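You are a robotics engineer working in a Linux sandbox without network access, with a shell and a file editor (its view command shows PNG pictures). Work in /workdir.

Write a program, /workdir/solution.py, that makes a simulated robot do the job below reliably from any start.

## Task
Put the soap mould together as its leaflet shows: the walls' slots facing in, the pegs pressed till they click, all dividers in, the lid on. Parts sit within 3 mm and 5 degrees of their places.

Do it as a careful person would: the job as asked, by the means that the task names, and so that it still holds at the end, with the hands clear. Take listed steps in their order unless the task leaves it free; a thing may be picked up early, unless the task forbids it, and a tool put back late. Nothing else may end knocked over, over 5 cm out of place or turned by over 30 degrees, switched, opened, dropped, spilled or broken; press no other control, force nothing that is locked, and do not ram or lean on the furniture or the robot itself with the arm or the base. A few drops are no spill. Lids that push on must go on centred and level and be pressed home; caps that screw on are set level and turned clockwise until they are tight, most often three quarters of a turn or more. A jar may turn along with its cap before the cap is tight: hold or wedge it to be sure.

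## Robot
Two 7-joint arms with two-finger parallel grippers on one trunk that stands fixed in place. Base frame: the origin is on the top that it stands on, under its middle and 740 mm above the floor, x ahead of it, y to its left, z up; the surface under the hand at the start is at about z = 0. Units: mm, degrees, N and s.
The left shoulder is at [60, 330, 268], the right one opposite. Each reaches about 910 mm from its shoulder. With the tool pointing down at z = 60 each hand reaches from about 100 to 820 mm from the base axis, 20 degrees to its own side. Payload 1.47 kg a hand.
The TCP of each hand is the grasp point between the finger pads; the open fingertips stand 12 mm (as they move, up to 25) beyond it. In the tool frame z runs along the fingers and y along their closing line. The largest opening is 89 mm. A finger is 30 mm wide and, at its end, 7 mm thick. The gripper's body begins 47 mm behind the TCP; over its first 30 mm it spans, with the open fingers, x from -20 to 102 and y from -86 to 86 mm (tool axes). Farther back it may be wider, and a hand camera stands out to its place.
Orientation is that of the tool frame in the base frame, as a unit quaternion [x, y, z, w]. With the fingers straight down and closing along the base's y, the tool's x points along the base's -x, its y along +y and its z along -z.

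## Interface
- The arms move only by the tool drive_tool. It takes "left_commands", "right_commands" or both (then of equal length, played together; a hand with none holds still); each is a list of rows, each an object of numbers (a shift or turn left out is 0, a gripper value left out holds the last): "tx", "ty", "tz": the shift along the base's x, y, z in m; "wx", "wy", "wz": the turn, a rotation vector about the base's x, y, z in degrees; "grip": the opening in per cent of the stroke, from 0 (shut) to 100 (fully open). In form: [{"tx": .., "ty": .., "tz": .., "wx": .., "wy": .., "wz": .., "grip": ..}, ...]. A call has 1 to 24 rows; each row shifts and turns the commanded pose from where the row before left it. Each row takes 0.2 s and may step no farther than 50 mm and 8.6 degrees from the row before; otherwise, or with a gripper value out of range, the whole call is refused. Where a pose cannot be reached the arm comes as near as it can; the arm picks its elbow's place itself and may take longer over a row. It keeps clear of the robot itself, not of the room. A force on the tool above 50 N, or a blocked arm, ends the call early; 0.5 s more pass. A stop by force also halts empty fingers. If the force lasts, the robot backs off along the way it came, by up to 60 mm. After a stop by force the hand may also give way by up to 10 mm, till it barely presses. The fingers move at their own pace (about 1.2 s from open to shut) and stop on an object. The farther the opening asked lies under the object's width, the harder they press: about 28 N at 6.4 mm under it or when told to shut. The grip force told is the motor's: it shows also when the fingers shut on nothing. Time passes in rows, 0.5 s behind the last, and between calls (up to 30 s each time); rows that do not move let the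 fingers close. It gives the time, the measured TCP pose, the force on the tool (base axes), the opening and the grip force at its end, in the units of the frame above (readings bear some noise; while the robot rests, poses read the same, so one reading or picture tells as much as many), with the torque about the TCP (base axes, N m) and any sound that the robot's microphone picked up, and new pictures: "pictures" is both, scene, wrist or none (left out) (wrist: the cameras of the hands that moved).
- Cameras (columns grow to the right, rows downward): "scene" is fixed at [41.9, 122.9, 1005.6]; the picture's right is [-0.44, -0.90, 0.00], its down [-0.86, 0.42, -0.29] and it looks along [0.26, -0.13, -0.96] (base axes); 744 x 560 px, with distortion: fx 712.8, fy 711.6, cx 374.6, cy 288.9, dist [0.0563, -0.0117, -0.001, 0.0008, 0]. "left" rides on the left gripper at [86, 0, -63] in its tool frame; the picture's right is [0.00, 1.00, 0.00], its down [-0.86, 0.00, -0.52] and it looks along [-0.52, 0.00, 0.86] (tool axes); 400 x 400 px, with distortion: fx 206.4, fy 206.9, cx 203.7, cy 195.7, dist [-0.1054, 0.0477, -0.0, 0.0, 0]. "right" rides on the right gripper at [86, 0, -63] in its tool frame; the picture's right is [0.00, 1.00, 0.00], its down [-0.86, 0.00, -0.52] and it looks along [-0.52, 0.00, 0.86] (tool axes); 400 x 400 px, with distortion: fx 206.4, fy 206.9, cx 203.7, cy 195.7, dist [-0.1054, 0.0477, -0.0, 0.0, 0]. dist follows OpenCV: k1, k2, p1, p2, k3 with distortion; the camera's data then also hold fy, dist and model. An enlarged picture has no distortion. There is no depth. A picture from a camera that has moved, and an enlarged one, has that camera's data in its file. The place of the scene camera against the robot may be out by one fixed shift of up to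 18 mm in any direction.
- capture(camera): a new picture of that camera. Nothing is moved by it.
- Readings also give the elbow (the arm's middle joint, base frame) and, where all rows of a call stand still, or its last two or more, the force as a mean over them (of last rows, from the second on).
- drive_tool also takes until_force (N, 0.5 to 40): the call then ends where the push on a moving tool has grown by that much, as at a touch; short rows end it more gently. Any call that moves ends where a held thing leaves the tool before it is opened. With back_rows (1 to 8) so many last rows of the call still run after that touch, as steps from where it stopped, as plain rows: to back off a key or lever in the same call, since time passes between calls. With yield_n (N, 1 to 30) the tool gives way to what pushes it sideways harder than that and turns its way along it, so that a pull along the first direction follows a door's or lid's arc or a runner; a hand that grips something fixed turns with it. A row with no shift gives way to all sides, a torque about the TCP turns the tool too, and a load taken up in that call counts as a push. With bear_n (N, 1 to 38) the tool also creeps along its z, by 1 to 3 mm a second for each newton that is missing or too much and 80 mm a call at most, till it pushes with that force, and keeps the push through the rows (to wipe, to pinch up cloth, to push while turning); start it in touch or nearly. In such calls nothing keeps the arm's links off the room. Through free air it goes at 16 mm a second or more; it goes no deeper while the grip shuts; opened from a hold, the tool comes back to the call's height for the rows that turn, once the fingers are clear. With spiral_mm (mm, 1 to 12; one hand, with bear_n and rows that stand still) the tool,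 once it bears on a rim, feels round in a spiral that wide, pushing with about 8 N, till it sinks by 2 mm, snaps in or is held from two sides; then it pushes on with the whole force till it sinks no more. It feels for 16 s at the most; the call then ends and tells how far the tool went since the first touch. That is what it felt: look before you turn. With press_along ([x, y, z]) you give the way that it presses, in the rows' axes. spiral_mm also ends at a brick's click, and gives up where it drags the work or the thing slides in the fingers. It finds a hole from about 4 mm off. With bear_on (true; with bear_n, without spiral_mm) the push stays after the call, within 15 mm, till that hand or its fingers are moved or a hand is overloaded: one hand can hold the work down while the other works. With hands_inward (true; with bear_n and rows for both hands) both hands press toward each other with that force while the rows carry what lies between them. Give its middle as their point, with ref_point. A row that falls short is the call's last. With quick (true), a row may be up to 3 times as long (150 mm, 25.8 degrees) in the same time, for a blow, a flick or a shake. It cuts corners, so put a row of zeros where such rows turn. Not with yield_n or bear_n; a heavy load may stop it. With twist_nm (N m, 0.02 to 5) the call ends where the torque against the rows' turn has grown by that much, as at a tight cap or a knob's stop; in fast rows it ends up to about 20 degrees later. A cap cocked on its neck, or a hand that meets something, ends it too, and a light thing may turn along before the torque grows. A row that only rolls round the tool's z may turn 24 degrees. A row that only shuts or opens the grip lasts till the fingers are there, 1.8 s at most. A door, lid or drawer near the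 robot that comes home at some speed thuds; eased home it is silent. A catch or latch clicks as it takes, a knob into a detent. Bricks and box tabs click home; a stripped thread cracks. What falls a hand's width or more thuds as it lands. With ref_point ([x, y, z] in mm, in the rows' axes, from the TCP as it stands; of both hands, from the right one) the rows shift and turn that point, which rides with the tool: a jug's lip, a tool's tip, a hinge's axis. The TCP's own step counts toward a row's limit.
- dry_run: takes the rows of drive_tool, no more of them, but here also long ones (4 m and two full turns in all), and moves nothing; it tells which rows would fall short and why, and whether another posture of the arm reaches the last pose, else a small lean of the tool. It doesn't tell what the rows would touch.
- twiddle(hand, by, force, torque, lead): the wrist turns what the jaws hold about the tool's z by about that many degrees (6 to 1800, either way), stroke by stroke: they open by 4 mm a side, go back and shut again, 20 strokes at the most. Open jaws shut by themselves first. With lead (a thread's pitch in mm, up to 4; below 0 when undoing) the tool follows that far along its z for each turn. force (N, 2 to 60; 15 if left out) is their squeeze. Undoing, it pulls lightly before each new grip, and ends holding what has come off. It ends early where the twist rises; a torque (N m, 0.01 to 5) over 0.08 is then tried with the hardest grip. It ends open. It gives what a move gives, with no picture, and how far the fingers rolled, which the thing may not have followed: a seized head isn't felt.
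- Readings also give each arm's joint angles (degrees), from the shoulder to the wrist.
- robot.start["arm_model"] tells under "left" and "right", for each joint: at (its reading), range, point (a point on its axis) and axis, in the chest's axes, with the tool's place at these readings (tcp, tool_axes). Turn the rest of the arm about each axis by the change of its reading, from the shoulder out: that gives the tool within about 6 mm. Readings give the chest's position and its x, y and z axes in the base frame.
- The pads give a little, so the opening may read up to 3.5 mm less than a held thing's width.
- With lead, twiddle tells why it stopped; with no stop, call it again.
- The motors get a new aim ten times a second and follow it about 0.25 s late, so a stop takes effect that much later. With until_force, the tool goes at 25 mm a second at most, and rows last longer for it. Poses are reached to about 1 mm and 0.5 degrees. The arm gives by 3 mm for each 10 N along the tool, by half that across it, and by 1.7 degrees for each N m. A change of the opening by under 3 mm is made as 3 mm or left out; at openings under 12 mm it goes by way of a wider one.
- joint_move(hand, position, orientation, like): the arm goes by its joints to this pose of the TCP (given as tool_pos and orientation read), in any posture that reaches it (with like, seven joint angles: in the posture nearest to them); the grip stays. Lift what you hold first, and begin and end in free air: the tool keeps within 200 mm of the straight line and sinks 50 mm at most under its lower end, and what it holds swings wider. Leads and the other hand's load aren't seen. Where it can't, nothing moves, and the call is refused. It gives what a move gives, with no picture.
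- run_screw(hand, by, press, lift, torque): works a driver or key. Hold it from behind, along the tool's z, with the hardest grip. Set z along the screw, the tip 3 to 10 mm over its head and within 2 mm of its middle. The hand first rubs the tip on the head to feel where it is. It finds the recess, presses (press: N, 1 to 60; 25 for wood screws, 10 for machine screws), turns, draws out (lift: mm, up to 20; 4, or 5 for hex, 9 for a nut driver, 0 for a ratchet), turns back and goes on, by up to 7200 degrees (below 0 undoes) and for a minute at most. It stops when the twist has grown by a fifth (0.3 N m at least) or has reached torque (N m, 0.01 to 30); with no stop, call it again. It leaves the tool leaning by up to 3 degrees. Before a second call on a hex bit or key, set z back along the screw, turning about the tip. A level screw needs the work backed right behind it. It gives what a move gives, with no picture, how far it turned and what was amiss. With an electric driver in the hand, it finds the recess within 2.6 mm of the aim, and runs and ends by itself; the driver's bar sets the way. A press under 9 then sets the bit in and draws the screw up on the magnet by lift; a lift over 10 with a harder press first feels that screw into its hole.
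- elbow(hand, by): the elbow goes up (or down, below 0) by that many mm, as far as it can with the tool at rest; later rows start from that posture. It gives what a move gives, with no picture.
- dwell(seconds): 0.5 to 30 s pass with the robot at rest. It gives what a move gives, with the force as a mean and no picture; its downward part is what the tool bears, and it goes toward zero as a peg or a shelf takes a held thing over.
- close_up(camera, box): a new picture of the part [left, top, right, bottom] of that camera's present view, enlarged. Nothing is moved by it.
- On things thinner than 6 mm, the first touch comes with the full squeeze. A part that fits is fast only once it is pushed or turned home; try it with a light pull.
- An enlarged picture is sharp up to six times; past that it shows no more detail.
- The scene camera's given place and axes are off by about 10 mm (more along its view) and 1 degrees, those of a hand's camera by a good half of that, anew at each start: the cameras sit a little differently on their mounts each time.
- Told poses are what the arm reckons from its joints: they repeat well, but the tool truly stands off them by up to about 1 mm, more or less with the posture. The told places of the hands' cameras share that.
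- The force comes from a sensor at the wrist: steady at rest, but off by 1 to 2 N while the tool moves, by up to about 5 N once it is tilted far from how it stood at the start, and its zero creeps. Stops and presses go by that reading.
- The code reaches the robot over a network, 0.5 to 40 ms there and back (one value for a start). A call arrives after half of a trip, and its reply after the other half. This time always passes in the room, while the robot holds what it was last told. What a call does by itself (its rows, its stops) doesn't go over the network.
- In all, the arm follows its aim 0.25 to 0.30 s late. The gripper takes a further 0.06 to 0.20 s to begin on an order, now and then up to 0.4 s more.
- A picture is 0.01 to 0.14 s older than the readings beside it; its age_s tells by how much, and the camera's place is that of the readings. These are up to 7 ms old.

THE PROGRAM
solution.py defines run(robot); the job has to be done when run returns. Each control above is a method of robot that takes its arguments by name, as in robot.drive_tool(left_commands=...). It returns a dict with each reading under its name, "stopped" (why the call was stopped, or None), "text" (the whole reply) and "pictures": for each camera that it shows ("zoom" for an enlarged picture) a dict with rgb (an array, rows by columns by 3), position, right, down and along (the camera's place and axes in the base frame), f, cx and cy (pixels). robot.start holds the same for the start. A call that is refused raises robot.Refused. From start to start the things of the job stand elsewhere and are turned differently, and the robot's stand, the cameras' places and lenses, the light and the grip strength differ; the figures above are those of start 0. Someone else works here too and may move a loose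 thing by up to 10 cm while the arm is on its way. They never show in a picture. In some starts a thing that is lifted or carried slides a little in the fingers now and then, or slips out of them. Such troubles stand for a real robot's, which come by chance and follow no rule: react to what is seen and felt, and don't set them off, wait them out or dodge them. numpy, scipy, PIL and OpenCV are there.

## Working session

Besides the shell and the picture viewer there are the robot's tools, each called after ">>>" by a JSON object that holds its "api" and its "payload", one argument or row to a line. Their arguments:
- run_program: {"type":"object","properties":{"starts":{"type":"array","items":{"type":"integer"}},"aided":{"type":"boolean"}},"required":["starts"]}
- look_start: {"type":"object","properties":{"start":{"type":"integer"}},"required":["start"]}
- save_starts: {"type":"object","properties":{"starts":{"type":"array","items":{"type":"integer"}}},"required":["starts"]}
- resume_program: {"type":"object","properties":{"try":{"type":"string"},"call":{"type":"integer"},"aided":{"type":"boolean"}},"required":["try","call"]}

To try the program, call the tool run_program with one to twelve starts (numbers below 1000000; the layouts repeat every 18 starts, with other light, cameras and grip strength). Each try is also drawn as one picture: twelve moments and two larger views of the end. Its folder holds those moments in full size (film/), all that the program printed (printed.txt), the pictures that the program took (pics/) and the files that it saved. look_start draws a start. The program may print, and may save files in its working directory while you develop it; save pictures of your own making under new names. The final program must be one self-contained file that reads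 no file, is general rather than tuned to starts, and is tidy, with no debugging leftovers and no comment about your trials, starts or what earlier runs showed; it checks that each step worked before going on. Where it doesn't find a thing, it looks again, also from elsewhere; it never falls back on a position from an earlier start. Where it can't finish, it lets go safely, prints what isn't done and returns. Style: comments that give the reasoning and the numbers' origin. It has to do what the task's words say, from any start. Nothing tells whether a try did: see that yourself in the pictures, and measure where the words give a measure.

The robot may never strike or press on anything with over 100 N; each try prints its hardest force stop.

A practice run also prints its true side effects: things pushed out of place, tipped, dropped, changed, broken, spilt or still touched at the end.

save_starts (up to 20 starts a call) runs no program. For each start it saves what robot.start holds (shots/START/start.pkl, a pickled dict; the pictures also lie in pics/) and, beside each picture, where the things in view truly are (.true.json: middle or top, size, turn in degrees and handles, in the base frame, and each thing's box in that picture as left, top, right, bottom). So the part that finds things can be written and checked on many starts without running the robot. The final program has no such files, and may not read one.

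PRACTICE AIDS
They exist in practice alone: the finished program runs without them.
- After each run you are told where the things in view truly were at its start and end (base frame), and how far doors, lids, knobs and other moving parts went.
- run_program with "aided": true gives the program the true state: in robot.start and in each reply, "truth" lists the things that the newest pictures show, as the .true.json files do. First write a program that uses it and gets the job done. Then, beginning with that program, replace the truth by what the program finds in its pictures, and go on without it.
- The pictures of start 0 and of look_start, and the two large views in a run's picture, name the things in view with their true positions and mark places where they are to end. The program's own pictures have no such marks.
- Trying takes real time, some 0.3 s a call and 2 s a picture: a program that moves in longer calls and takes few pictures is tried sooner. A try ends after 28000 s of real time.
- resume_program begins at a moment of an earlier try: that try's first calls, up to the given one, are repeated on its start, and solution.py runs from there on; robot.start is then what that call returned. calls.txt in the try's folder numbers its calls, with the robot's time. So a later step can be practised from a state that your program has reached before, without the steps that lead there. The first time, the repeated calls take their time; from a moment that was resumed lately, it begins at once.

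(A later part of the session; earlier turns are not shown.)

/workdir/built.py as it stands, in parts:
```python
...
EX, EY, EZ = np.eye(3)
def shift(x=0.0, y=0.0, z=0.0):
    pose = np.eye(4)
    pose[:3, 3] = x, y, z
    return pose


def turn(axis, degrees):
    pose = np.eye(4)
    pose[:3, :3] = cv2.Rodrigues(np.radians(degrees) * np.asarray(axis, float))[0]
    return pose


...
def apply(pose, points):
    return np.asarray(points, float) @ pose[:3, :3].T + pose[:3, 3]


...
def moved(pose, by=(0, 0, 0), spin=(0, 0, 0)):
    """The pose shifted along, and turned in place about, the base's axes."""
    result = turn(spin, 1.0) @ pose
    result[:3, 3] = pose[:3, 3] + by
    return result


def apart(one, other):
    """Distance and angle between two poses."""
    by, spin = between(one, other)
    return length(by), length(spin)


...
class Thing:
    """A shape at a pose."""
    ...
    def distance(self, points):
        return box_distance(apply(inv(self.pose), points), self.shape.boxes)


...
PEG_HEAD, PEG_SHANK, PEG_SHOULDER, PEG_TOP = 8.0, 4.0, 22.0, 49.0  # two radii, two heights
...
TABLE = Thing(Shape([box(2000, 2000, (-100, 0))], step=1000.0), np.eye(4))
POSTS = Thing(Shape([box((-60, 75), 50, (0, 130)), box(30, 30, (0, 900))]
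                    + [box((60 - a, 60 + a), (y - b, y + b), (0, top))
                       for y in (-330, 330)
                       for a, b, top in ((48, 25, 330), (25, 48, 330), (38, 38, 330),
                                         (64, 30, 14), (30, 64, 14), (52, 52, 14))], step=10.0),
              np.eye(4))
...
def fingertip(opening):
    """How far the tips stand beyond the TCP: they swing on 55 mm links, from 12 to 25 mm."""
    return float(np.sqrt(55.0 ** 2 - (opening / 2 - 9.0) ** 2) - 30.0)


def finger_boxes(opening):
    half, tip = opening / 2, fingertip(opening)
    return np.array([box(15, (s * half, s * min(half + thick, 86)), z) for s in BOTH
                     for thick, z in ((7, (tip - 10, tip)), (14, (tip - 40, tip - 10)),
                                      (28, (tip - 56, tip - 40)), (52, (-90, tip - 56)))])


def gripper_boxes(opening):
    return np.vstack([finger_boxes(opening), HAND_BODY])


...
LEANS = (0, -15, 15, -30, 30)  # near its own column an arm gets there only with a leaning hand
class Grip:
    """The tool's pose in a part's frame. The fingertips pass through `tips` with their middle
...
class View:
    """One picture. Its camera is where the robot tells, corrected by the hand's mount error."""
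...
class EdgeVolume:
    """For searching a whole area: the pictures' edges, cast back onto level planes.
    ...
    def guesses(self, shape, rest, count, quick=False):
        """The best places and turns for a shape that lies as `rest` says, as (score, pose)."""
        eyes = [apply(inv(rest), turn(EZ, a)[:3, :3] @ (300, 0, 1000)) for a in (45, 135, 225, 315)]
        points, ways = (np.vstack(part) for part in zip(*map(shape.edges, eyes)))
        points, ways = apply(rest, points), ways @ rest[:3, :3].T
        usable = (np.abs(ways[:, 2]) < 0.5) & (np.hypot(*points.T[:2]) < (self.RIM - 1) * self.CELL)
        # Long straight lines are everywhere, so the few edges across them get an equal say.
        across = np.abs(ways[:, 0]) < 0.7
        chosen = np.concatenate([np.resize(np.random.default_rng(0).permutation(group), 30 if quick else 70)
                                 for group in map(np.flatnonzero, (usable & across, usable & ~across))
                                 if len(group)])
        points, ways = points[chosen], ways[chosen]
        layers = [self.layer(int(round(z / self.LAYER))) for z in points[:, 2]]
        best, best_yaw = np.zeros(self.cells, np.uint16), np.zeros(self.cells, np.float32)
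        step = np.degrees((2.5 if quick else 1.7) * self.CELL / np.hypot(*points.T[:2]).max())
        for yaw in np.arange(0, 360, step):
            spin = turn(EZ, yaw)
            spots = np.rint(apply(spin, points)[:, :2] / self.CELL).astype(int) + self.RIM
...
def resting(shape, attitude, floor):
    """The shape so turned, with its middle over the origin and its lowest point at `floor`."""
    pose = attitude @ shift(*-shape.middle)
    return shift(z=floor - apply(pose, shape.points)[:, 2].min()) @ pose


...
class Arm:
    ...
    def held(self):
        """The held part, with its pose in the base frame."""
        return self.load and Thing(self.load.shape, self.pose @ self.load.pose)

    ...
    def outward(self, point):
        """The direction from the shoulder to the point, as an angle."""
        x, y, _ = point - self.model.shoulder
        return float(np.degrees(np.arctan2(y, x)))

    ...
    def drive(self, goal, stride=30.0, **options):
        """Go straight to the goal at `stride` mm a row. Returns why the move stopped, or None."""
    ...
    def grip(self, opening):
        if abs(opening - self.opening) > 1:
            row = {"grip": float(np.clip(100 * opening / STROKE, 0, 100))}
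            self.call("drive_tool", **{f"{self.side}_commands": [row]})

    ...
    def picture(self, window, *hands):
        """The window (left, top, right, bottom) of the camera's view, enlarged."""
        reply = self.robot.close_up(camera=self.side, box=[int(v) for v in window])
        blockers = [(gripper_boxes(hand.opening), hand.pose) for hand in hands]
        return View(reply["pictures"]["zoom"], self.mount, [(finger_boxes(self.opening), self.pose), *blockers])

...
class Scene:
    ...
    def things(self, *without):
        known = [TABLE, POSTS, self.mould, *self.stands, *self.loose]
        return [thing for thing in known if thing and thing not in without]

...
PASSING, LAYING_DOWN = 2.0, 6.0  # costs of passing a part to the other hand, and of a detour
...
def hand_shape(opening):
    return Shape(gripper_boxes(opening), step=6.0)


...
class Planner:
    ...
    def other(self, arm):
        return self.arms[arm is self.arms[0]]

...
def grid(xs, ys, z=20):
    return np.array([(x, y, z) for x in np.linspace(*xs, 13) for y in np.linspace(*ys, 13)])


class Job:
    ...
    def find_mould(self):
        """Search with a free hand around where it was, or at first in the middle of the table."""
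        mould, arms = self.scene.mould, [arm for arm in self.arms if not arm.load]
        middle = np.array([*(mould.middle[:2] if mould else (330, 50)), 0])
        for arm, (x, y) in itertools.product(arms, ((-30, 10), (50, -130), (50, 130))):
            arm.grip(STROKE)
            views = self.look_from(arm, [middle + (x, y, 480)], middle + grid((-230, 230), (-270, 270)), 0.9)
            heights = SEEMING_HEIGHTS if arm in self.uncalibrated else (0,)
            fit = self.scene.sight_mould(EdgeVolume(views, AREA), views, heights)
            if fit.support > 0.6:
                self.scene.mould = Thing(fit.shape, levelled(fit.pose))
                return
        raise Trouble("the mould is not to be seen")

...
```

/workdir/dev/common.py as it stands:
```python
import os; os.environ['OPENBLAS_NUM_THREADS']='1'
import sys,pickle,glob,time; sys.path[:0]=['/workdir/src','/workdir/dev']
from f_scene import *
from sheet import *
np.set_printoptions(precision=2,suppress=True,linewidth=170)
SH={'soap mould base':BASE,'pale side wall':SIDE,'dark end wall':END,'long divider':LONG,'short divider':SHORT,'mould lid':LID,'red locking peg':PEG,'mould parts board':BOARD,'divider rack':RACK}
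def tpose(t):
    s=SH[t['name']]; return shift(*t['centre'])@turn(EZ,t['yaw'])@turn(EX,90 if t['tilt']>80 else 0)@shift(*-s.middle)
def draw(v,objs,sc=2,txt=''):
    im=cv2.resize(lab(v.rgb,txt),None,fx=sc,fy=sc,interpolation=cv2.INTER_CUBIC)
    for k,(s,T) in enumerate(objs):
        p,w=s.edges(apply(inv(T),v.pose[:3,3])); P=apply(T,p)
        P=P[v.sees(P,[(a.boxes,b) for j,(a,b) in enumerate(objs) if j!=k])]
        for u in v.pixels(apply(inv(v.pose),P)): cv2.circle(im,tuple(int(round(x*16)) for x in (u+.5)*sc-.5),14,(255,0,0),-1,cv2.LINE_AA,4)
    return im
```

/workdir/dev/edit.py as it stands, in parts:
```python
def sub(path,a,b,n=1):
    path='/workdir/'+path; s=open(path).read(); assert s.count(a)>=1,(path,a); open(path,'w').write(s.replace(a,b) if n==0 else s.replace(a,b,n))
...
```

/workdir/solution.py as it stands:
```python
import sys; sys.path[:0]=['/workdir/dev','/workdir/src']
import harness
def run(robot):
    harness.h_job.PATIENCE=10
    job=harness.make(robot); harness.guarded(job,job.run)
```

```bash
cd /workdir && cat dev/edit.py && awk 'length>105 {print FILENAME":"FNR": "length": "$0}' src/*.py | grep -v "note(" | cut -c1-200
```

```text
def sub(path,a,b,n=1):
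    path='/workdir/'+path; s=open(path).read(); assert s.count(a)>=1,(path,a); open(path,'w').write(s.replace(a,b) if n==0 else s.replace(a,b,n))
def span(path,a,b,new):
    path='/workdir/'+path; s=open(path).read(); i=s.index(a); j=s.index(b,i+1) if b else len(s); open(path,'w').write(s[:i]+new+s[j:])
src/b_parts.py:168: 107: UPENDED_PEG_GRIPS = [Grip((0, 0, 33 - abs(lean) / 5), EZ, EY, 2 * PEG_HEAD, 0, lean) for lean in LEANS[:3]]
src/c2_search.py:78: 108:         chosen = np.concatenate([np.resize(np.random.default_rng(0).permutation(group), 30 if quick else 70)
src/e_arm.py:59: 106:         pads = np.array([(x, 0, fingertip(self.width) - z) for x in range(-14, 15, 2) for z in range(30)])
src/e_arm.py:91: 108:                 self.aim = self.pose if "measured" in stopped else moved(self.aim, share * by, share * spin)
src/e_arm.py:126: 107:             aside = (0.25 * ((step - sunk) * inward + push) + 0.5 * (start - self.pose[:3, 3])) * (1, 1, 0)
src/e_arm.py:174: 112:         return View(reply["pictures"]["zoom"], self.mount, [(finger_boxes(self.opening), self.pose), *blockers])
src/f_scene.py:162: 106:         volume = EdgeVolume(views, place[:2] + [[-140], [140]], kind.shape.red, self.things(TABLE, POSTS))
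src/g_plan.py:100: 106:         return self.scene.things() + [Thing(hand_shape(30), other.pose)] + [other.held] * bool(other.load)
src/g_plan.py:221: 110:             pose = shift(*spot[:2]) @ turn(EZ, arm.outward(spot) + yaw) @ resting(held.shape, attitude, floor)
src/g_plan.py:241: 106:                 options.append((grip.cost + lean / 15 + PASSING * (not grip.from_top), thing, twin, grip))
src/g_plan.py:252: 111:                 total = cost + sum(3 for who, pose in self.failed if who is arm and max(apart(pose, tool)) < 8)
src/h_job.py:93: 109:             views = self.look_from(arm, [middle + (x, y, 480)], middle + grid((-230, 230), (-270, 270)), 0.9)
src/h_job.py:140: 109:             eyes = [place + turn(EZ, angle + 50 * self.surveys)[:3, :3] @ (out, 0, 340) for out in (150, 80)]
src/h_job.py:234: 116:         things = [thing for thing in things if self.scene.mould.distance([thing.middle * (1, 1, 0)]) <= 0] or things
```

```bash
cd /workdir && cat > /tmp/wrap.py <<'EOF'
import sys; sys.path.insert(0,'/workdir/dev')
from edit import sub
sub('src/b_parts.py','''UPENDED_PEG_GRIPS = [Grip((0, 0, 33 - abs(lean) / 5), EZ, EY, 2 * PEG_HEAD, 0, lean) for lean in LEANS[:3]]''',
'''UPENDED_PEG_GRIPS = [Grip((0, 0, 33 - abs(lean) / 5), EZ, EY, 2 * PEG_HEAD, 0, lean)
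                     for lean in LEANS[:3]]''')
sub('src/c2_search.py','''        across = np.abs(ways[:, 0]) < 0.7
        chosen = np.concatenate([np.resize(np.random.default_rng(0).permutation(group), 30 if quick else 70)
''','''        across, each = np.abs(ways[:, 0]) < 0.7, 30 if quick else 70
        chosen = np.concatenate([np.resize(np.random.default_rng(0).permutation(group), each)
''')
sub('src/e_arm.py','''        pads = np.array([(x, 0, fingertip(self.width) - z) for x in range(-14, 15, 2) for z in range(30)])''',
'''        tip = fingertip(self.width)
        pads = np.array([(x, 0, tip - z) for x in range(-14, 15, 2) for z in range(30)])''')
sub('src/e_arm.py','''                self.aim = self.pose if "measured" in stopped else moved(self.aim, share * by, share * spin)''',
'''                self.aim = (self.pose if "measured" in stopped
                            else moved(self.aim, share * by, share * spin))''')
sub('src/e_arm.py','''            aside = (0.25 * ((step - sunk) * inward + push) + 0.5 * (start - self.pose[:3, 3])) * (1, 1, 0)
            self.drive(moved(self.aim, aside - step * EZ), stride=1.5)''',
'''            aside = 0.25 * ((step - sunk) * inward + push) + 0.5 * (start - self.pose[:3, 3])
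            self.drive(moved(self.aim, (*aside[:2], -step)), stride=1.5)''')
sub('src/e_arm.py','''        blockers = [(gripper_boxes(hand.opening), hand.pose) for hand in hands]
        return View(reply["pictures"]["zoom"], self.mount, [(finger_boxes(self.opening), self.pose), *blockers])''',
'''        blockers = [(finger_boxes(self.opening), self.pose)]
        blockers += [(gripper_boxes(hand.opening), hand.pose) for hand in hands]
        return View(reply["pictures"]["zoom"], self.mount, blockers)''')
sub('src/f_scene.py','''        volume = EdgeVolume(views, place[:2] + [[-140], [140]], kind.shape.red, self.things(TABLE, POSTS))''',
'''        around = place[:2] + [[-140], [140]]
        volume = EdgeVolume(views, around, kind.shape.red, self.things(TABLE, POSTS))''')
sub('src/g_plan.py','''        return self.scene.things() + [Thing(hand_shape(30), other.pose)] + [other.held] * bool(other.load)''',
'''        hand = Thing(hand_shape(30), other.pose)
        return self.scene.things() + ([hand, other.held] if other.load else [hand])''')
sub('src/g_plan.py','''            pose = shift(*spot[:2]) @ turn(EZ, arm.outward(spot) + yaw) @ resting(held.shape, attitude, floor)''',
'''            pose = (shift(*spot[:2]) @ turn(EZ, arm.outward(spot) + yaw)
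                    @ resting(held.shape, attitude, floor))''')
sub('src/g_plan.py','''                options.append((grip.cost + lean / 15 + PASSING * (not grip.from_top), thing, twin, grip))''',
'''                cost = grip.cost + lean / 15 + PASSING * (not grip.from_top)
                options.append((cost, thing, twin, grip))''')
sub('src/g_plan.py','''                total = cost + sum(3 for who, pose in self.failed if who is arm and max(apart(pose, tool)) < 8)''',
'''                total = cost + 3 * sum(who is arm and max(apart(pose, tool)) < 8
                                       for who, pose in self.failed)''')
sub('src/h_job.py','''        for arm, (x, y) in itertools.product(arms, ((-30, 10), (50, -130), (50, 130))):
''','''        around = middle + grid((-230, 230), (-270, 270))
        for arm, (x, y) in itertools.product(arms, ((-30, 10), (50, -130), (50, 130))):
''')
sub('src/h_job.py','''[middle + (x, y, 480)], middle + grid((-230, 230), (-270, 270)), 0.9)''','''[middle + (x, y, 480)], around, 0.9)''')
sub('src/h_job.py','''            eyes = [place + turn(EZ, angle + 50 * self.surveys)[:3, :3] @ (out, 0, 340) for out in (150, 80)]''',
'''            eyes = place + apply(turn(EZ, angle + 50 * self.surveys), [(150, 0, 340), (80, 0, 340)])''')
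sub('src/h_job.py','''        things = [thing for thing in things if self.scene.mould.distance([thing.middle * (1, 1, 0)]) <= 0] or things''',
'''        things = [thing for thing in things
                  if self.scene.mould.distance([thing.middle * (1, 1, 0)]) <= 0] or things''')
EOF
python /tmp/wrap.py && python dev/build.py && cp built.py solution.py && python -c "import solution; print('ok')" && grep -n "open(\|truth\|pickle\|/workdir" solution.py | grep -v in_the_open
```

```text
/workdir/built.py 2017 lines; longest 105
ok
```

>>> {"api": "run_program", "payload": {
  "starts": [100,101,102,103,104,105,106,107,108,109,110,111]
}}

```text
start 100: the program ran to its end; ended at 934 s after 906 calls; force stops 0; side effects: none; picture: runs/025_start100/film.png
truly, at the start (base frame, mm): soap mould base middle [289.0, 149.0, 12.0], turned 151.0 degrees; pale side wall middle [239.0, 476.0, 32.0], turned -97.0 degrees; pale side wall middle [289.0, 470.0, 32.0], turned -97.0 degrees; long divider middle [337.0, 464.0, 25.0], turned -97.0 degrees; short divider middle [378.0, 458.0, 25.0], turned -97.0 degrees; short divider middle [420.0, 453.0, 25.0], turned -97.0 degrees; short divider middle [462.0, 448.0, 25.0], turned -97.0 degrees; dark end wall middle [259.0, -100.0, 32.0], turned -90.0 degrees; dark end wall middle [331.0, -100.0, 32.0], turned -90.0 degrees; mould lid middle [487.0, -224.0, 26.0], turned 121.0 degrees; red locking peg middle [199.0, -203.0, 8.0], turned -8.0 degrees; red locking peg middle [220.0, -301.0, 8.0], turned -114.0 degrees; red locking peg middle [309.0, -258.0, 8.0], turned -92.0 degrees; red locking peg middle [358.0, -253.0, 11.0], turned -52.0 degrees; soap mould leaflet middle [630.0, 150.0, 133.0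], turned -90.0 degrees; mould parts board middle [375.0, -130.0, 18.0], turned -90.0 degrees
truly, at the end (base frame, mm): soap mould base middle [288.0, 149.0, 12.0], turned 151.0 degrees; pale side wall middle [260.0, 98.0, 39.0], turned -29.0 degrees; pale side wall middle [317.0, 200.0, 39.0], turned 151.0 degrees; long divider middle [288.0, 149.0, 40.0], turned 151.0 degrees; short divider middle [250.0, 170.0, 40.0], turned 61.0 degrees; short divider middle [288.0, 149.0, 40.0], turned 61.0 degrees; short divider middle [327.0, 127.0, 40.0], turned 61.0 degrees; dark end wall middle [194.0, 201.0, 39.0], turned -119.0 degrees; dark end wall middle [382.0, 97.0, 39.0], turned 61.0 degrees; mould lid middle [288.0, 150.0, 73.0], turned -29.0 degrees; red locking peg middle [402.0, 116.0, 29.0], turned 126.0 degrees; red locking peg middle [376.0, 70.0, 29.0], turned -156.0 degrees; red locking peg middle [175.0, 183.0, 29.0], turned -25.0 degrees; divider rack middle [348.0, 462.0, 10.0], turned -97.0 degrees
end wall: it is not where it was

start 101: the program ran to its end; ended at 848 s after 863 calls; force stops 0; side effects: none; picture: runs/025_start101/film.png
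truly, at the start (base frame, mm): soap mould base middle [324.0, -16.0, 12.0], turned -92.0 degrees; pale side wall middle [232.0, 360.0, 32.0], turned -106.0 degrees; pale side wall middle [292.0, 319.0, 32.0], turned -106.0 degrees; long divider middle [326.0, 333.0, 25.0], turned -106.0 degrees; short divider middle [367.0, 322.0, 25.0], turned -106.0 degrees; short divider middle [407.0, 310.0, 25.0], turned -106.0 degrees; short divider middle [447.0, 299.0, 25.0], turned -106.0 degrees; dark end wall middle [258.0, -250.0, 32.0], turned -90.0 degrees; dark end wall middle [330.0, -250.0, 32.0], turned -90.0 degrees; mould lid middle [457.0, -280.0, 26.0], turned -90.0 degrees; red locking peg middle [250.0, -368.0, 38.0], turned -90.0 degrees; red locking peg middle [291.0, -368.0, 38.0], turned -90.0 degrees; red locking peg middle [236.0, -404.0, 8.0], turned -129.0 degrees; red locking peg middle [278.0, -445.0, 8.0], turned 75.0 degrees; divider rack middle [338.0, 330.0, 10.0], turned -106.0 degrees; mould parts board middle [375.0, -280.0, 18.0], turned -90.0 degrees
truly, at the end (base frame, mm): soap mould base middle [324.0, -14.0, 12.0], turned -94.0 degrees; pale side wall middle [382.0, -18.0, 39.0], turned 86.0 degrees; pale side wall middle [266.0, -9.0, 39.0], turned -94.0 degrees; long divider middle [324.0, -13.0, 40.0], turned 86.0 degrees; short divider middle [327.0, 30.0, 40.0], turned 176.0 degrees; short divider middle [324.0, -14.0, 40.0], turned -4.0 degrees; short divider middle [322.0, -57.0, 40.0], turned -4.0 degrees; dark end wall middle [332.0, 93.0, 39.0], turned 176.0 degrees; dark end wall middle [317.0, -121.0, 39.0], turned -4.0 degrees; mould lid middle [324.0, -13.0, 73.0], turned -94.0 degrees; red locking peg middle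 [341.0, -131.0, 29.0], turned 168.0 degrees; red locking peg middle [306.0, 103.0, 29.0], turned 9.0 degrees; red locking peg middle [358.0, 99.0, 29.0], turned -153.0 degrees; red locking peg middle [290.0, -127.0, 29.0], turned -38.0 degrees; divider rack middle [336.0, 330.0, 10.0], turned -106.0 degrees; mould parts board middle [375.0, -280.0, 18.0], turned -90.0 degrees
long divider: it is not to be seen

start 102: the program ran to its end; ended at 902 s after 893 calls; force stops 0; side effects: none; picture: runs/025_start102/film.png
truly, at the start (base frame, mm): soap mould base middle [290.0, 28.0, 12.0], turned -178.0 degrees; pale side wall middle [237.0, 252.0, 32.0], turned -80.0 degrees; pale side wall middle [287.0, 260.0, 32.0], turned -80.0 degrees; long divider middle [334.0, 268.0, 25.0], turned -80.0 degrees; short divider middle [375.0, 275.0, 25.0], turned -80.0 degrees; short divider middle [417.0, 282.0, 25.0], turned -80.0 degrees; short divider middle [458.0, 289.0, 25.0], turned -80.0 degrees; dark end wall middle [258.0, -250.0, 32.0], turned -90.0 degrees; dark end wall middle [330.0, -250.0, 32.0], turned -90.0 degrees; mould lid middle [457.0, -280.0, 26.0], turned -90.0 degrees; red locking peg middle [224.0, -332.0, 12.0], turned 151.0 degrees; red locking peg middle [323.0, -401.0, 11.0], turned -111.0 degrees; red locking peg middle [429.0, -406.0, 11.0], turned -54.0 degrees; red locking peg middle [293.0, -459.0, 8.0], turned -65.0 degrees; soap mould leaflet middle [630.0, 0.0, 133.0], turned -90.0 degrees; divider rack middle [346.0, 270.0, 10.0], turned -80.0 degrees
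truly, at the end (base frame, mm): soap mould base middle [291.0, 28.0, 12.0], turned -178.0 degrees; pale side wall middle [288.0, 86.0, 39.0], turned -178.0 degrees; pale side wall middle [293.0, -30.0, 39.0], turned 2.0 degrees; long divider middle [291.0, 28.0, 40.0], turned 2.0 degrees; short divider middle [291.0, 28.0, 40.0], turned -87.0 degrees; short divider middle [335.0, 30.0, 40.0], turned -87.0 degrees; short divider middle [247.0, 26.0, 40.0], turned -87.0 degrees; dark end wall middle [399.0, 32.0, 39.0], turned 92.0 degrees; dark end wall middle [183.0, 24.0, 39.0], turned -88.0 degrees; mould lid middle [292.0, 28.0, 73.0], turned 3.0 degrees; red locking peg middle [177.0, -2.0, 29.0], turned -78.0 degrees; red locking peg middle [175.0, 50.0, 29.0], turned -45.0 degrees; mould parts board middle [375.0, -280.0, 18.0], turned -90.0 degrees
end wall: it is not where it was

start 103: the program ran to its end; ended at 702 s after 758 calls; force stops 0; side effects: none; picture: runs/025_start103/film.png
truly, at the start (base frame, mm): soap mould base middle [309.0, 36.0, 12.0], turned -165.0 degrees; pale side wall middle [254.0, 285.0, 32.0], turned -86.0 degrees; pale side wall middle [304.0, 288.0, 32.0], turned -86.0 degrees; long divider middle [352.0, 291.0, 25.0], turned -86.0 degrees; short divider middle [394.0, 294.0, 25.0], turned -86.0 degrees; short divider middle [436.0, 297.0, 25.0], turned -86.0 degrees; short divider middle [478.0, 299.0, 25.0], turned -86.0 degrees; dark end wall middle [258.0, -250.0, 32.0], turned -90.0 degrees; dark end wall middle [330.0, -250.0, 32.0], turned -90.0 degrees; mould lid middle [457.0, -280.0, 26.0], turned -90.0 degrees; red locking peg middle [205.0, -382.0, 8.0], turned 97.0 degrees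; red locking peg middle [291.0, -368.0, 38.0], turned -90.0 degrees; red locking peg middle [308.0, -459.0, 8.0], turned -129.0 degrees; red locking peg middle [430.0, -420.0, 8.0], turned 47.0 degrees; soap mould leaflet middle [633.0, 117.0, 133.0], turned -91.0 degrees; divider rack middle [364.0, 292.0, 10.0], turned -86.0 degrees
truly, at the end (base frame, mm): soap mould base middle [308.0, 37.0, 12.0], turned -165.0 degrees; pale side wall middle [294.0, 93.0, 39.0], turned -165.0 degrees; pale side wall middle [323.0, -20.0, 39.0], turned 15.0 degrees; long divider middle [308.0, 36.0, 40.0], turned 15.0 degrees; short divider middle [265.0, 25.0, 40.0], turned 105.0 degrees; short divider middle [308.0, 36.0, 40.0], turned 105.0 degrees; short divider middle [351.0, 47.0, 40.0], turned 105.0 degrees; dark end wall middle [204.0, 10.0, 39.0], turned -75.0 degrees; mould lid middle [308.0, 37.0, 73.0], turned 15.0 degrees; red locking peg middle [203.0, -17.0, 29.0], turned -175.0 degrees; mould parts board middle [375.0, -280.0, 18.0], turned -90.0 degrees; divider rack middle [364.0, 292.0, 10.0], turned -86.0 degrees

start 104: the program ran to its end; ended at 967 s after 1007 calls; force stops 0; side effects: none; picture: runs/025_start104/film.png
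truly, at the start (base frame, mm): soap mould base middle [271.0, 41.0, 12.0], turned 2.0 degrees; pale side wall middle [159.0, 311.0, 6.0], turned -89.0 degrees; pale side wall middle [257.0, 320.0, 32.0], turned -89.0 degrees; long divider middle [305.0, 321.0, 25.0], turned -89.0 degrees; short divider middle [347.0, 321.0, 25.0], turned -89.0 degrees; short divider middle [389.0, 322.0, 25.0], turned -89.0 degrees; short divider middle [431.0, 323.0, 25.0], turned -89.0 degrees; dark end wall middle [208.0, -200.0, 32.0], turned -90.0 degrees; dark end wall middle [280.0, -200.0, 32.0], turned -90.0 degrees; mould lid middle [464.0, -312.0, 26.0], turned 179.0 degrees; red locking peg middle [200.0, -318.0, 38.0], turned -90.0 degrees; red locking peg middle [458.0, -207.0, 17.0], turned -92.0 degrees; red locking peg middle [236.0, -386.0, 8.0], turned 74.0 degrees; red locking peg middle [194.0, -356.0, 8.0], turned -76.0 degrees; soap mould leaflet middle [580.0, 50.0, 133.0], turned -90.0 degrees; divider rack middle [317.0, 321.0, 10.0], turned -89.0 degrees
truly, at the end (base frame, mm): soap mould base middle [271.0, 42.0, 12.0], turned 2.0 degrees; pale side wall middle [274.0, -17.0, 39.0], turned 2.0 degrees; pale side wall middle [269.0, 99.0, 39.0], turned -178.0 degrees; long divider middle [272.0, 41.0, 40.0], turned -178.0 degrees; short divider middle [316.0, 43.0, 40.0], turned 92.0 degrees; short divider middle [227.0, 39.0, 40.0], turned -88.0 degrees; short divider middle [272.0, 41.0, 40.0], turned 92.0 degrees; dark end wall middle [379.0, 45.0, 39.0], turned 92.0 degrees; dark end wall middle [164.0, 37.0, 39.0], turned -88.0 degrees; mould lid middle [272.0, 41.0, 73.0], turned -178.0 degrees; red locking peg middle [155.0, 63.0, 29.0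], turned -74.0 degrees; red locking peg middle [385.0, 72.0, 29.0], turned 102.0 degrees; red locking peg middle [157.0, 11.0, 29.0], turned 97.0 degrees; divider rack middle [315.0, 321.0, 10.0], turned -89.0 degrees
peg: it is not where it was
short divider: the left hand did not get through: stopped in row 4 (left hand): the held thing left the tool; the commanded pose is now the measured one
short divider: the left hand did not get through: stopped in row 4 (left hand): the held thing left the tool; the commanded pose is now the measured one

start 105: the program ran to its end; ended at 914 s after 961 calls; force stops 0; side effects: none; picture: runs/025_start105/film.png
truly, at the start (base frame, mm): soap mould base middle [369.0, -36.0, 12.0], turned 11.0 degrees; pale side wall middle [231.0, 256.0, 32.0], turned -73.0 degrees; pale side wall middle [279.0, 270.0, 32.0], turned -73.0 degrees; long divider middle [325.0, 285.0, 25.0], turned -73.0 degrees; short divider middle [365.0, 297.0, 25.0], turned -73.0 degrees; short divider middle [405.0, 310.0, 25.0], turned -73.0 degrees; short divider middle [445.0, 322.0, 25.0], turned -73.0 degrees; dark end wall middle [258.0, -250.0, 32.0], turned -90.0 degrees; dark end wall middle [330.0, -250.0, 32.0], turned -90.0 degrees; mould lid middle [457.0, -280.0, 26.0], turned -90.0 degrees; red locking peg middle [195.0, -399.0, 8.0], turned -170.0 degrees; red locking peg middle [414.0, -401.0, 12.0], turned -55.0 degrees; red locking peg middle [332.0, -368.0, 38.0], turned -90.0 degrees; red locking peg middle [373.0, -368.0, 38.0], turned -90.0 degrees; mould parts board middle [375.0, -280.0, 18.0], turned -90.0 degrees; soap mould leaflet middle [630.0, 0.0, 133.0], turned -90.0 degrees
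truly, at the end (base frame, mm): soap mould base middle [369.0, -36.0, 12.0], turned 11.0 degrees; pale side wall middle [359.0, 22.0, 39.0], turned -169.0 degrees; pale side wall middle [381.0, -93.0, 39.0], turned 11.0 degrees; long divider middle [370.0, -36.0, 40.0], turned 11.0 degrees; short divider middle [370.0, -36.0, 40.0], turned -79.0 degrees; short divider middle [327.0, -44.0, 40.0], turned -79.0 degrees; short divider middle [413.0, -28.0, 40.0], turned -79.0 degrees; dark end wall middle [476.0, -16.0, 39.0], turned 101.0 degrees; dark end wall middle [264.0, -56.0, 39.0], turned -79.0 degrees; mould lid middle [370.0, -37.0, 73.0], turned -170.0 degrees; red locking peg middle [251.0, -31.0, 29.0], turned -172.0 degrees; red locking peg middle [487.0, -40.0, 29.0], turned -88.0 degrees; red locking peg middle [478.0, 11.0, 29.0], turned -72.0 degrees; red locking peg middle [261.0, -83.0, 29.0], turned 129.0 degrees; mould parts board middle [375.0, -280.0, 18.0], turned -90.0 degrees
side wall: the left arm stopped on its way: stopped (left hand): the held thing left the tool; the commanded pose is now the measured one
lid: the right hand did not get through: stopped in row 3 (right hand): the held thing left the tool; the commanded pose is now the measured one

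start 106: the program ran to its end; ended at 784 s after 827 calls; force stops 0; side effects: none; picture: runs/025_start106/film.png
truly, at the start (base frame, mm): soap mould base middle [302.0, 55.0, 12.0], turned -156.0 degrees; pale side wall middle [227.0, 465.0, 32.0], turned -110.0 degrees; pale side wall middle [293.0, 208.0, 23.0], turned 177.0 degrees; long divider middle [350.0, 374.0, 25.0], turned -77.0 degrees; short divider middle [390.0, 383.0, 25.0], turned -77.0 degrees; short divider middle [431.0, 393.0, 25.0], turned -77.0 degrees; short divider middle [472.0, 403.0, 25.0], turned -77.0 degrees; dark end wall middle [258.0, -200.0, 32.0], turned -90.0 degrees; dark end wall middle [401.0, -170.0, 32.0], turned 13.0 degrees; mould lid middle [480.0, -354.0, 25.0], turned 82.0 degrees; red locking peg middle [215.0, -341.0, 8.0], turned -55.0 degrees; red locking peg middle [291.0, -318.0, 38.0], turned -90.0 degrees; red locking peg middle [262.0, -360.0, 8.0], turned -122.0 degrees; red locking peg middle [312.0, -252.0, 17.0], turned -66.0 degrees; divider rack middle [361.0, 376.0, 10.0], turned -77.0 degrees; mould parts board middle [375.0, -230.0, 18.0], turned -90.0 degrees
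truly, at the end (base frame, mm): soap mould base middle [302.0, 55.0, 12.0], turned -157.0 degrees; pale side wall middle [325.0, 1.0, 39.0], turned 23.0 degrees; pale side wall middle [280.0, 109.0, 39.0], turned -157.0 degrees; long divider middle [302.0, 56.0, 40.0], turned 23.0 degrees; short divider middle [262.0, 38.0, 40.0], turned -67.0 degrees; short divider middle [343.0, 73.0, 40.0], turned 113.0 degrees; short divider middle [302.0, 55.0, 40.0], turned 113.0 degrees; dark end wall middle [203.0, 13.0, 39.0], turned -67.0 degrees; dark end wall middle [401.0, 98.0, 39.0], turned 113.0 degrees; mould lid middle [303.0, 55.0, 73.0], turned 23.0 degrees; red locking peg middle [418.0, 77.0, 29.0], turned 134.0 degrees; red locking peg middle [207.0, -15.0, 29.0], turned 116.0 degrees; red locking peg middle [186.0, 33.0, 29.0], turned -125.0 degrees; red locking peg middle [397.0, 124.0, 29.0], turned -93.0 degrees; divider rack middle [361.0, 376.0, 10.0], turned -77.0 degrees

start 107: the program ran to its end; ended at 875 s after 864 calls; force stops 0; side effects: none; picture: runs/025_start107/film.png
truly, at the start (base frame, mm): soap mould base middle [301.0, 59.0, 12.0], turned -95.0 degrees; pale side wall middle [175.0, 396.0, 23.0], turned -86.0 degrees; pale side wall middle [260.0, 335.0, 32.0], turned -90.0 degrees; long divider middle [308.0, 335.0, 25.0], turned -90.0 degrees; short divider middle [350.0, 335.0, 25.0], turned -90.0 degrees; short divider middle [392.0, 335.0, 25.0], turned -90.0 degrees; short divider middle [434.0, 335.0, 25.0], turned -90.0 degrees; dark end wall middle [208.0, -200.0, 32.0], turned -90.0 degrees; dark end wall middle [347.0, -140.0, 32.0], turned 14.0 degrees; mould lid middle [463.0, -312.0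, 26.0], turned 20.0 degrees; red locking peg middle [200.0, -318.0, 38.0], turned -90.0 degrees; red locking peg middle [256.0, -269.0, 17.0], turned -80.0 degrees; red locking peg middle [252.0, -352.0, 11.0], turned -109.0 degrees; red locking peg middle [173.0, -384.0, 8.0], turned 61.0 degrees; divider rack middle [320.0, 335.0, 10.0], turned -90.0 degrees; soap mould leaflet middle [580.0, 50.0, 133.0], turned -90.0 degrees
truly, at the end (base frame, mm): soap mould base middle [300.0, 60.0, 12.0], turned -94.0 degrees; pale side wall middle [243.0, 64.0, 39.0], turned -94.0 degrees; pale side wall middle [359.0, 56.0, 39.0], turned 86.0 degrees; long divider middle [301.0, 60.0, 40.0], turned -94.0 degrees; short divider middle [298.0, 15.0, 40.0], turned -4.0 degrees; short divider middle [304.0, 104.0, 40.0], turned 176.0 degrees; short divider middle [301.0, 59.0, 40.0], turned -4.0 degrees; dark end wall middle [309.0, 167.0, 39.0], turned 176.0 degrees; dark end wall middle [293.0, -47.0, 39.0], turned -4.0 degrees; mould lid middle [301.0, 61.0, 73.0], turned 86.0 degrees; red locking peg middle [335.0, 173.0, 29.0], turned -168.0 degrees; red locking peg middle [283.0, 177.0, 29.0], turned 40.0 degrees; divider rack middle [320.0, 335.0, 10.0], turned -90.0 degrees
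truly, parts that move: pink tart box lid flap turns from 90 (shut) to 0 (open) degrees: 0 at the start, 0 to 0 on the way, 0 at the end
peg: it is not where it was

start 108: the program ran to its end; ended at 759 s after 801 calls; force stops 0; side effects: none; picture: runs/025_start108/film.png
truly, at the start (base frame, mm): soap mould base middle [334.0, 4.0, 12.0], turned 161.0 degrees; pale side wall middle [207.0, 277.0, 12.0], turned -77.0 degrees; pale side wall middle [313.0, 300.0, 32.0], turned -93.0 degrees; long divider middle [361.0, 297.0, 25.0], turned -93.0 degrees; short divider middle [402.0, 295.0, 25.0], turned -93.0 degrees; short divider middle [444.0, 293.0, 25.0], turned -93.0 degrees; short divider middle [486.0, 291.0, 25.0], turned -93.0 degrees; dark end wall middle [258.0, -250.0, 32.0], turned -90.0 degrees; dark end wall middle [330.0, -250.0, 32.0], turned -90.0 degrees; mould lid middle [457.0, -280.0, 26.0], turned -90.0 degrees; red locking peg middle [193.0, -392.0, 8.0], turned -52.0 degrees; red locking peg middle [291.0, -368.0, 38.0], turned -90.0 degrees; red locking peg middle [332.0, -368.0, 38.0], turned -90.0 degrees; red locking peg middle [293.0, -405.0, 8.0], turned -102.0 degrees; divider rack middle [373.0, 297.0, 10.0], turned -93.0 degrees; mould parts board middle [375.0, -280.0, 18.0], turned -90.0 degrees
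truly, at the end (base frame, mm): soap mould base middle [334.0, 4.0, 12.0], turned 161.0 degrees; pale side wall middle [353.0, 59.0, 39.0], turned 161.0 degrees; pale side wall middle [315.0, -51.0, 39.0], turned -19.0 degrees; long divider middle [334.0, 4.0, 40.0], turned -19.0 degrees; short divider middle [293.0, 18.0, 40.0], turned 71.0 degrees; short divider middle [334.0, 4.0, 40.0], turned -109.0 degrees; short divider middle [376.0, -11.0, 40.0], turned -109.0 degrees; dark end wall middle [436.0, -32.0, 39.0], turned 71.0 degrees; dark end wall middle [233.0, 39.0, 39.0], turned -109.0 degrees; mould lid middle [335.0, 4.0, 73.0], turned -19.0 degrees; red locking peg middle [434.0, -59.0, 29.0], turned -110.0 degrees; red locking peg middle [451.0, -10.0, 29.0], turned -97.0 degrees; red locking peg middle [217.0, 17.0, 29.0], turned 82.0 degrees; red locking peg middle [234.0, 66.0, 29.0], turned 133.0 degrees; divider rack middle [372.0, 296.0, 10.0], turned -93.0 degrees; mould parts board middle [375.0, -280.0, 18.0], turned -90.0 degrees

start 109: the program ran to its end; ended at 779 s after 855 calls; force stops 0; side effects: none; picture: runs/025_start109/film.png
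truly, at the start (base frame, mm): soap mould base middle [350.0, 124.0, 12.0], turned 176.0 degrees; pale side wall middle [264.0, 399.0, 32.0], turned -91.0 degrees; pale side wall middle [314.0, 398.0, 32.0], turned -91.0 degrees; long divider middle [362.0, 397.0, 25.0], turned -91.0 degrees; short divider middle [403.0, 396.0, 25.0], turned -91.0 degrees; short divider middle [445.0, 395.0, 25.0], turned -91.0 degrees; short divider middle [487.0, 394.0, 25.0], turned -91.0 degrees; dark end wall middle [258.0, -150.0, 32.0], turned -90.0 degrees; dark end wall middle [330.0, -150.0, 32.0], turned -90.0 degrees; mould lid middle [457.0, -180.0, 26.0], turned -90.0 degrees; red locking peg middle [168.0, -286.0, 8.0], turned -94.0 degrees; red locking peg middle [291.0, -268.0, 38.0], turned -90.0 degrees; red locking peg middle [336.0, -321.0, 8.0], turned -111.0 degrees; red locking peg middle [425.0, -341.0, 8.0], turned -131.0 degrees; soap mould leaflet middle [637.0, 106.0, 133.0], turned -90.0 degrees; mould parts board middle [375.0, -180.0, 18.0], turned -90.0 degrees
truly, at the end (base frame, mm): soap mould base middle [350.0, 124.0, 12.0], turned 176.0 degrees; pale side wall middle [347.0, 66.0, 39.0], turned -4.0 degrees; pale side wall middle [354.0, 182.0, 39.0], turned 176.0 degrees; long divider middle [351.0, 124.0, 40.0], turned -4.0 degrees; short divider middle [306.0, 127.0, 40.0], turned -94.0 degrees; short divider middle [351.0, 124.0, 40.0], turned 86.0 degrees; short divider middle [395.0, 121.0, 40.0], turned 86.0 degrees; dark end wall middle [458.0, 117.0, 39.0], turned 86.0 degrees; dark end wall middle [243.0, 131.0, 39.0], turned -94.0 degrees; mould lid middle [351.0, 124.0, 73.0], turned 176.0 degrees; red locking peg middle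 [234.0, 106.0, 29.0], turned 164.0 degrees; red locking peg middle [237.0, 158.0, 29.0], turned 61.0 degrees; red locking peg middle [467.0, 142.0, 29.0], turned 150.0 degrees; red locking peg middle [463.0, 91.0, 29.0], turned -121.0 degrees; divider rack middle [373.0, 397.0, 10.0], turned -91.0 degrees
short divider: the left hand did not get through: stopped in row 4 (left hand): the held thing left the tool; the commanded pose is now the measured one

start 110: the program ran to its end; ended at 678 s after 756 calls; force stops 0; side effects: none; picture: runs/025_start110/film.png
truly, at the start (base frame, mm): soap mould base middle [277.0, 56.0, 12.0], turned 157.0 degrees; pale side wall middle [217.0, 338.0, 32.0], turned -86.0 degrees; pale side wall middle [282.0, 399.0, 32.0], turned 96.0 degrees; long divider middle [315.0, 345.0, 25.0], turned -86.0 degrees; short divider middle [357.0, 347.0, 25.0], turned -86.0 degrees; short divider middle [399.0, 350.0, 25.0], turned -86.0 degrees; short divider middle [441.0, 353.0, 25.0], turned -86.0 degrees; dark end wall middle [209.0, -200.0, 32.0], turned -90.0 degrees; dark end wall middle [281.0, -200.0, 32.0], turned -90.0 degrees; mould lid middle [407.0, -230.0, 26.0], turned -90.0 degrees; red locking peg middle [200.0, -318.0, 38.0], turned -90.0 degrees; red locking peg middle [274.0, -373.0, 8.0], turned -126.0 degrees; red locking peg middle [282.0, -318.0, 38.0], turned -90.0 degrees; red locking peg middle [323.0, -318.0, 38.0], turned -90.0 degrees; soap mould leaflet middle [583.0, 57.0, 133.0], turned -90.0 degrees; mould parts board middle [325.0, -230.0, 18.0], turned -90.0 degrees
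truly, at the end (base frame, mm): soap mould base middle [277.0, 57.0, 12.0], turned 157.0 degrees; pale side wall middle [300.0, 110.0, 39.0], turned 157.0 degrees; pale side wall middle [255.0, 2.0, 39.0], turned -23.0 degrees; long divider middle [278.0, 56.0, 40.0], turned -23.0 degrees; short divider middle [237.0, 74.0, 40.0], turned -113.0 degrees; short divider middle [277.0, 56.0, 40.0], turned -113.0 degrees; short divider middle [318.0, 38.0, 40.0], turned 67.0 degrees; dark end wall middle [376.0, 14.0, 39.0], turned 67.0 degrees; dark end wall middle [178.0, 98.0, 39.0], turned -113.0 degrees; mould lid middle [279.0, 56.0, 73.0], turned 157.0 degrees; red locking peg middle [182.0, 125.0, 29.0], turned -100.0 degrees; red locking peg middle [393.0, 36.0, 29.0], turned 163.0 degrees; red locking peg middle [161.0, 77.0, 29.0], turned 82.0 degrees; red locking peg middle [373.0, -12.0, 29.0], turned -110.0 degrees; divider rack middle [327.0, 345.0, 10.0], turned -86.0 degrees

start 111: the program ran to its end; ended at 925 s after 908 calls; force stops 0; side effects: none; picture: runs/025_start111/film.png
truly, at the start (base frame, mm): soap mould base middle [321.0, 111.0, 12.0], turned 170.0 degrees; pale side wall middle [248.0, 393.0, 32.0], turned -86.0 degrees; pale side wall middle [298.0, 396.0, 32.0], turned -86.0 degrees; long divider middle [346.0, 400.0, 25.0], turned -86.0 degrees; short divider middle [388.0, 402.0, 25.0], turned -86.0 degrees; short divider middle [430.0, 405.0, 25.0], turned -86.0 degrees; short divider middle [472.0, 408.0, 25.0], turned -86.0 degrees; dark end wall middle [258.0, -150.0, 32.0], turned -90.0 degrees; dark end wall middle [330.0, -150.0, 32.0], turned -90.0 degrees; mould lid middle [457.0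, -180.0, 26.0], turned -90.0 degrees; red locking peg middle [166.0, -276.0, 8.0], turned -161.0 degrees; red locking peg middle [232.0, -327.0, 8.0], turned -120.0 degrees; red locking peg middle [332.0, -268.0, 38.0], turned -90.0 degrees; red locking peg middle [474.0, -46.0, 8.0], turned 81.0 degrees; mould parts board middle [375.0, -180.0, 18.0], turned -90.0 degrees; soap mould leaflet middle [630.0, 100.0, 133.0], turned -90.0 degrees
truly, at the end (base frame, mm): soap mould base middle [321.0, 111.0, 12.0], turned 170.0 degrees; pale side wall middle [312.0, 53.0, 39.0], turned -10.0 degrees; pale side wall middle [331.0, 168.0, 39.0], turned 171.0 degrees; long divider middle [321.0, 110.0, 40.0], turned -10.0 degrees; short divider middle [365.0, 102.0, 40.0], turned 80.0 degrees; short divider middle [321.0, 110.0, 40.0], turned 80.0 degrees; short divider middle [278.0, 117.0, 40.0], turned 81.0 degrees; dark end wall middle [427.0, 93.0, 39.0], turned 80.0 degrees; dark end wall middle [215.0, 128.0, 39.0], turned -99.0 degrees; mould lid middle [322.0, 111.0, 73.0], turned 171.0 degrees; red locking peg middle [212.0, 156.0, 29.0], turned 91.0 degrees; red locking peg middle [430.0, 66.0, 29.0], turned 82.0 degrees; red locking peg middle [203.0, 104.0, 29.0], turned 95.0 degrees; red locking peg middle [438.0, 117.0, 29.0], turned -162.0 degrees; divider rack middle [358.0, 400.0, 10.0], turned -86.0 degrees
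peg: it does not sit in its place
```

```bash
cd /workdir && ls runs/025_start103 runs/025_start103/film && ls runs/025_start103/pics | tail -5 && cp -r src dev/src_025 && cp solution.py dev/solution_025.py
```

```text
runs/025_start103:
calls.txt
film
film.png
pics
printed.txt
solution.py

runs/025_start103/film:
00_0s.png
01_37s.png
02_66s.png
03_125s.png
04_155s.png
05_194s.png
06_241s.png
07_299s.png
08_370s.png
09_487s.png
10_600s.png
11_702s.png
799_zoom.png
800_zoom.json
800_zoom.png
801_zoom.json
801_zoom.png
```

View /workdir/runs/025_start107/film.png

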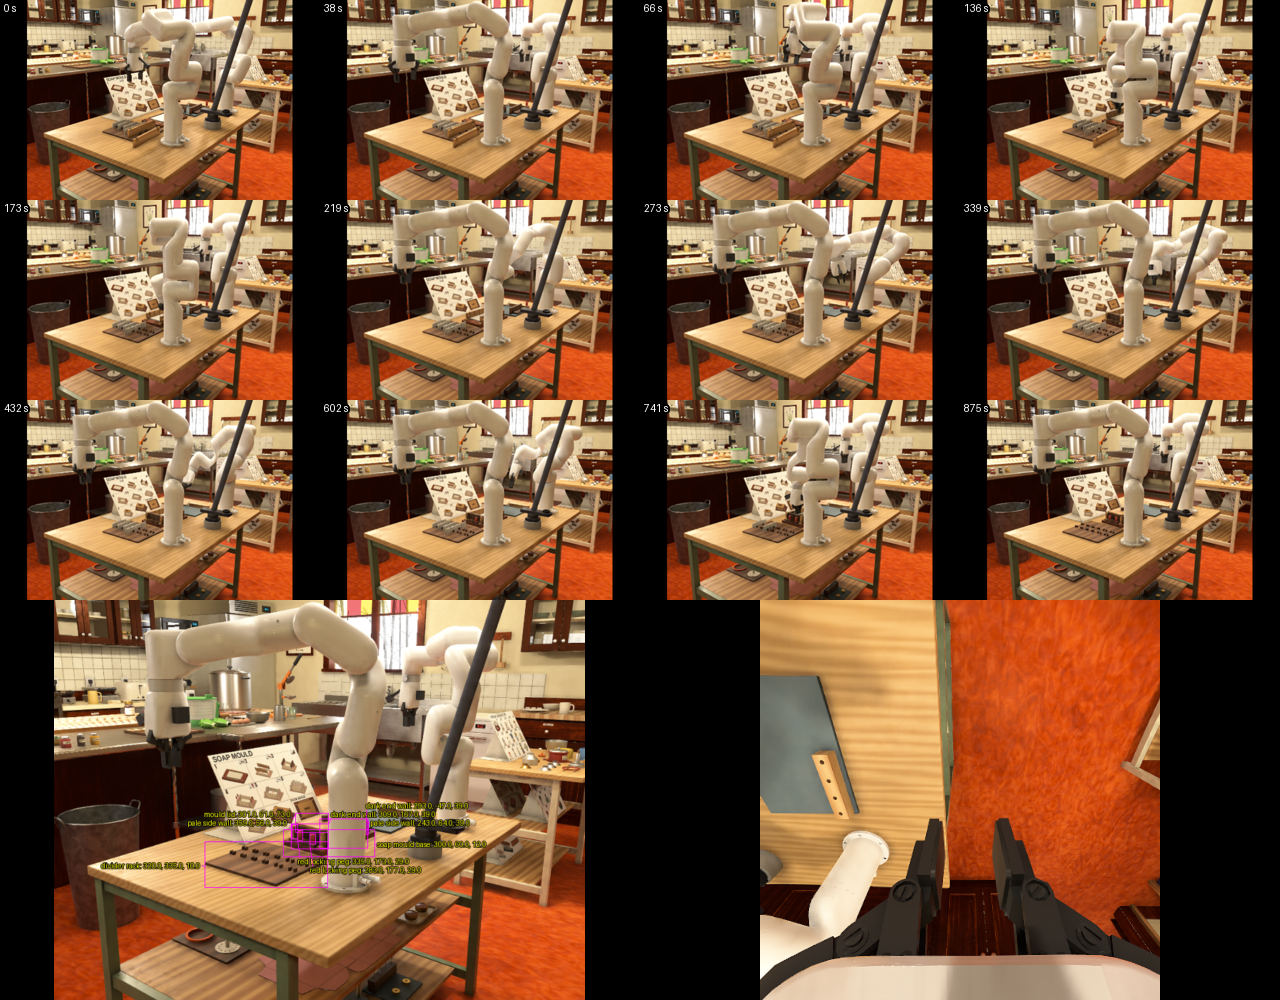

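```bash
cd /workdir && head -5 runs/025_start103/calls.txt | cut -c1-250; for s in 100 101 102 103 104 105 106 107 108 109 110 111; do echo -n "$s: "; grep -ci "click\|snap" runs/025_start$s/calls.txt; done; sed -n 1,60p dev/dbg.py
```

```text
1 2.8 s joint_move
2 6.6 s joint_move
3 6.6 s close_up
4 6.6 s close_up
5 6.7 s close_up
100: 0
101: 0
102: 0
103: 0
104: 0
105: 0
106: 0
107: 0
108: 0
109: 0
110: 0
111: 0
from common import *
import harness; from harness import *
def rundir(r): return sorted(glob.glob(f'/workdir/runs/{r}*'),key=len)[0]
def views(r,a,b=None):
    out=[]
    for n in sorted(int(os.path.basename(f)[:-4]) for f in glob.glob(rundir(r)+'/views/*.pkl')):
        if a<=n<=(b or a):
            for v in pickle.load(open(f'{rundir(r)}/views/{n}.pkl','rb')): v.rgb=cv2.imdecode(v.rgb,1); v.fields={}; v.n=n; out.append(v)
    return out
class Fake:
    Refused=Exception
    def __init__(s,st): s.start=st
def jobat(r,n):
    import re,ast
    st=pickle.load(open(rundir(r)+'/first.pkl','rb'))
    for l in open(rundir(r)+'/replies.txt'):
        if int(l.split()[0][1:])>n: break
        for k,v in re.findall(r"((?:left|right)_(?:tool_pos|orientation|opening|joint angles)): (\[[^\]]*\]|[-\d.]+)",l): st[k]=ast.literal_eval(v)
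    job=Job(Fake(st)); S=pickle.load(open(rundir(r)+'/states.pkl','rb')); restore(job,S[max(k for k in S if k<=n)]); return job
def show(vs,things,cols=3,sc=1.5,path='/workdir/dev/a.png'):
    sheet([draw(v,[(t.shape,t.pose) for t in things if t],sc,v.n) for v in vs],cols,path)
```

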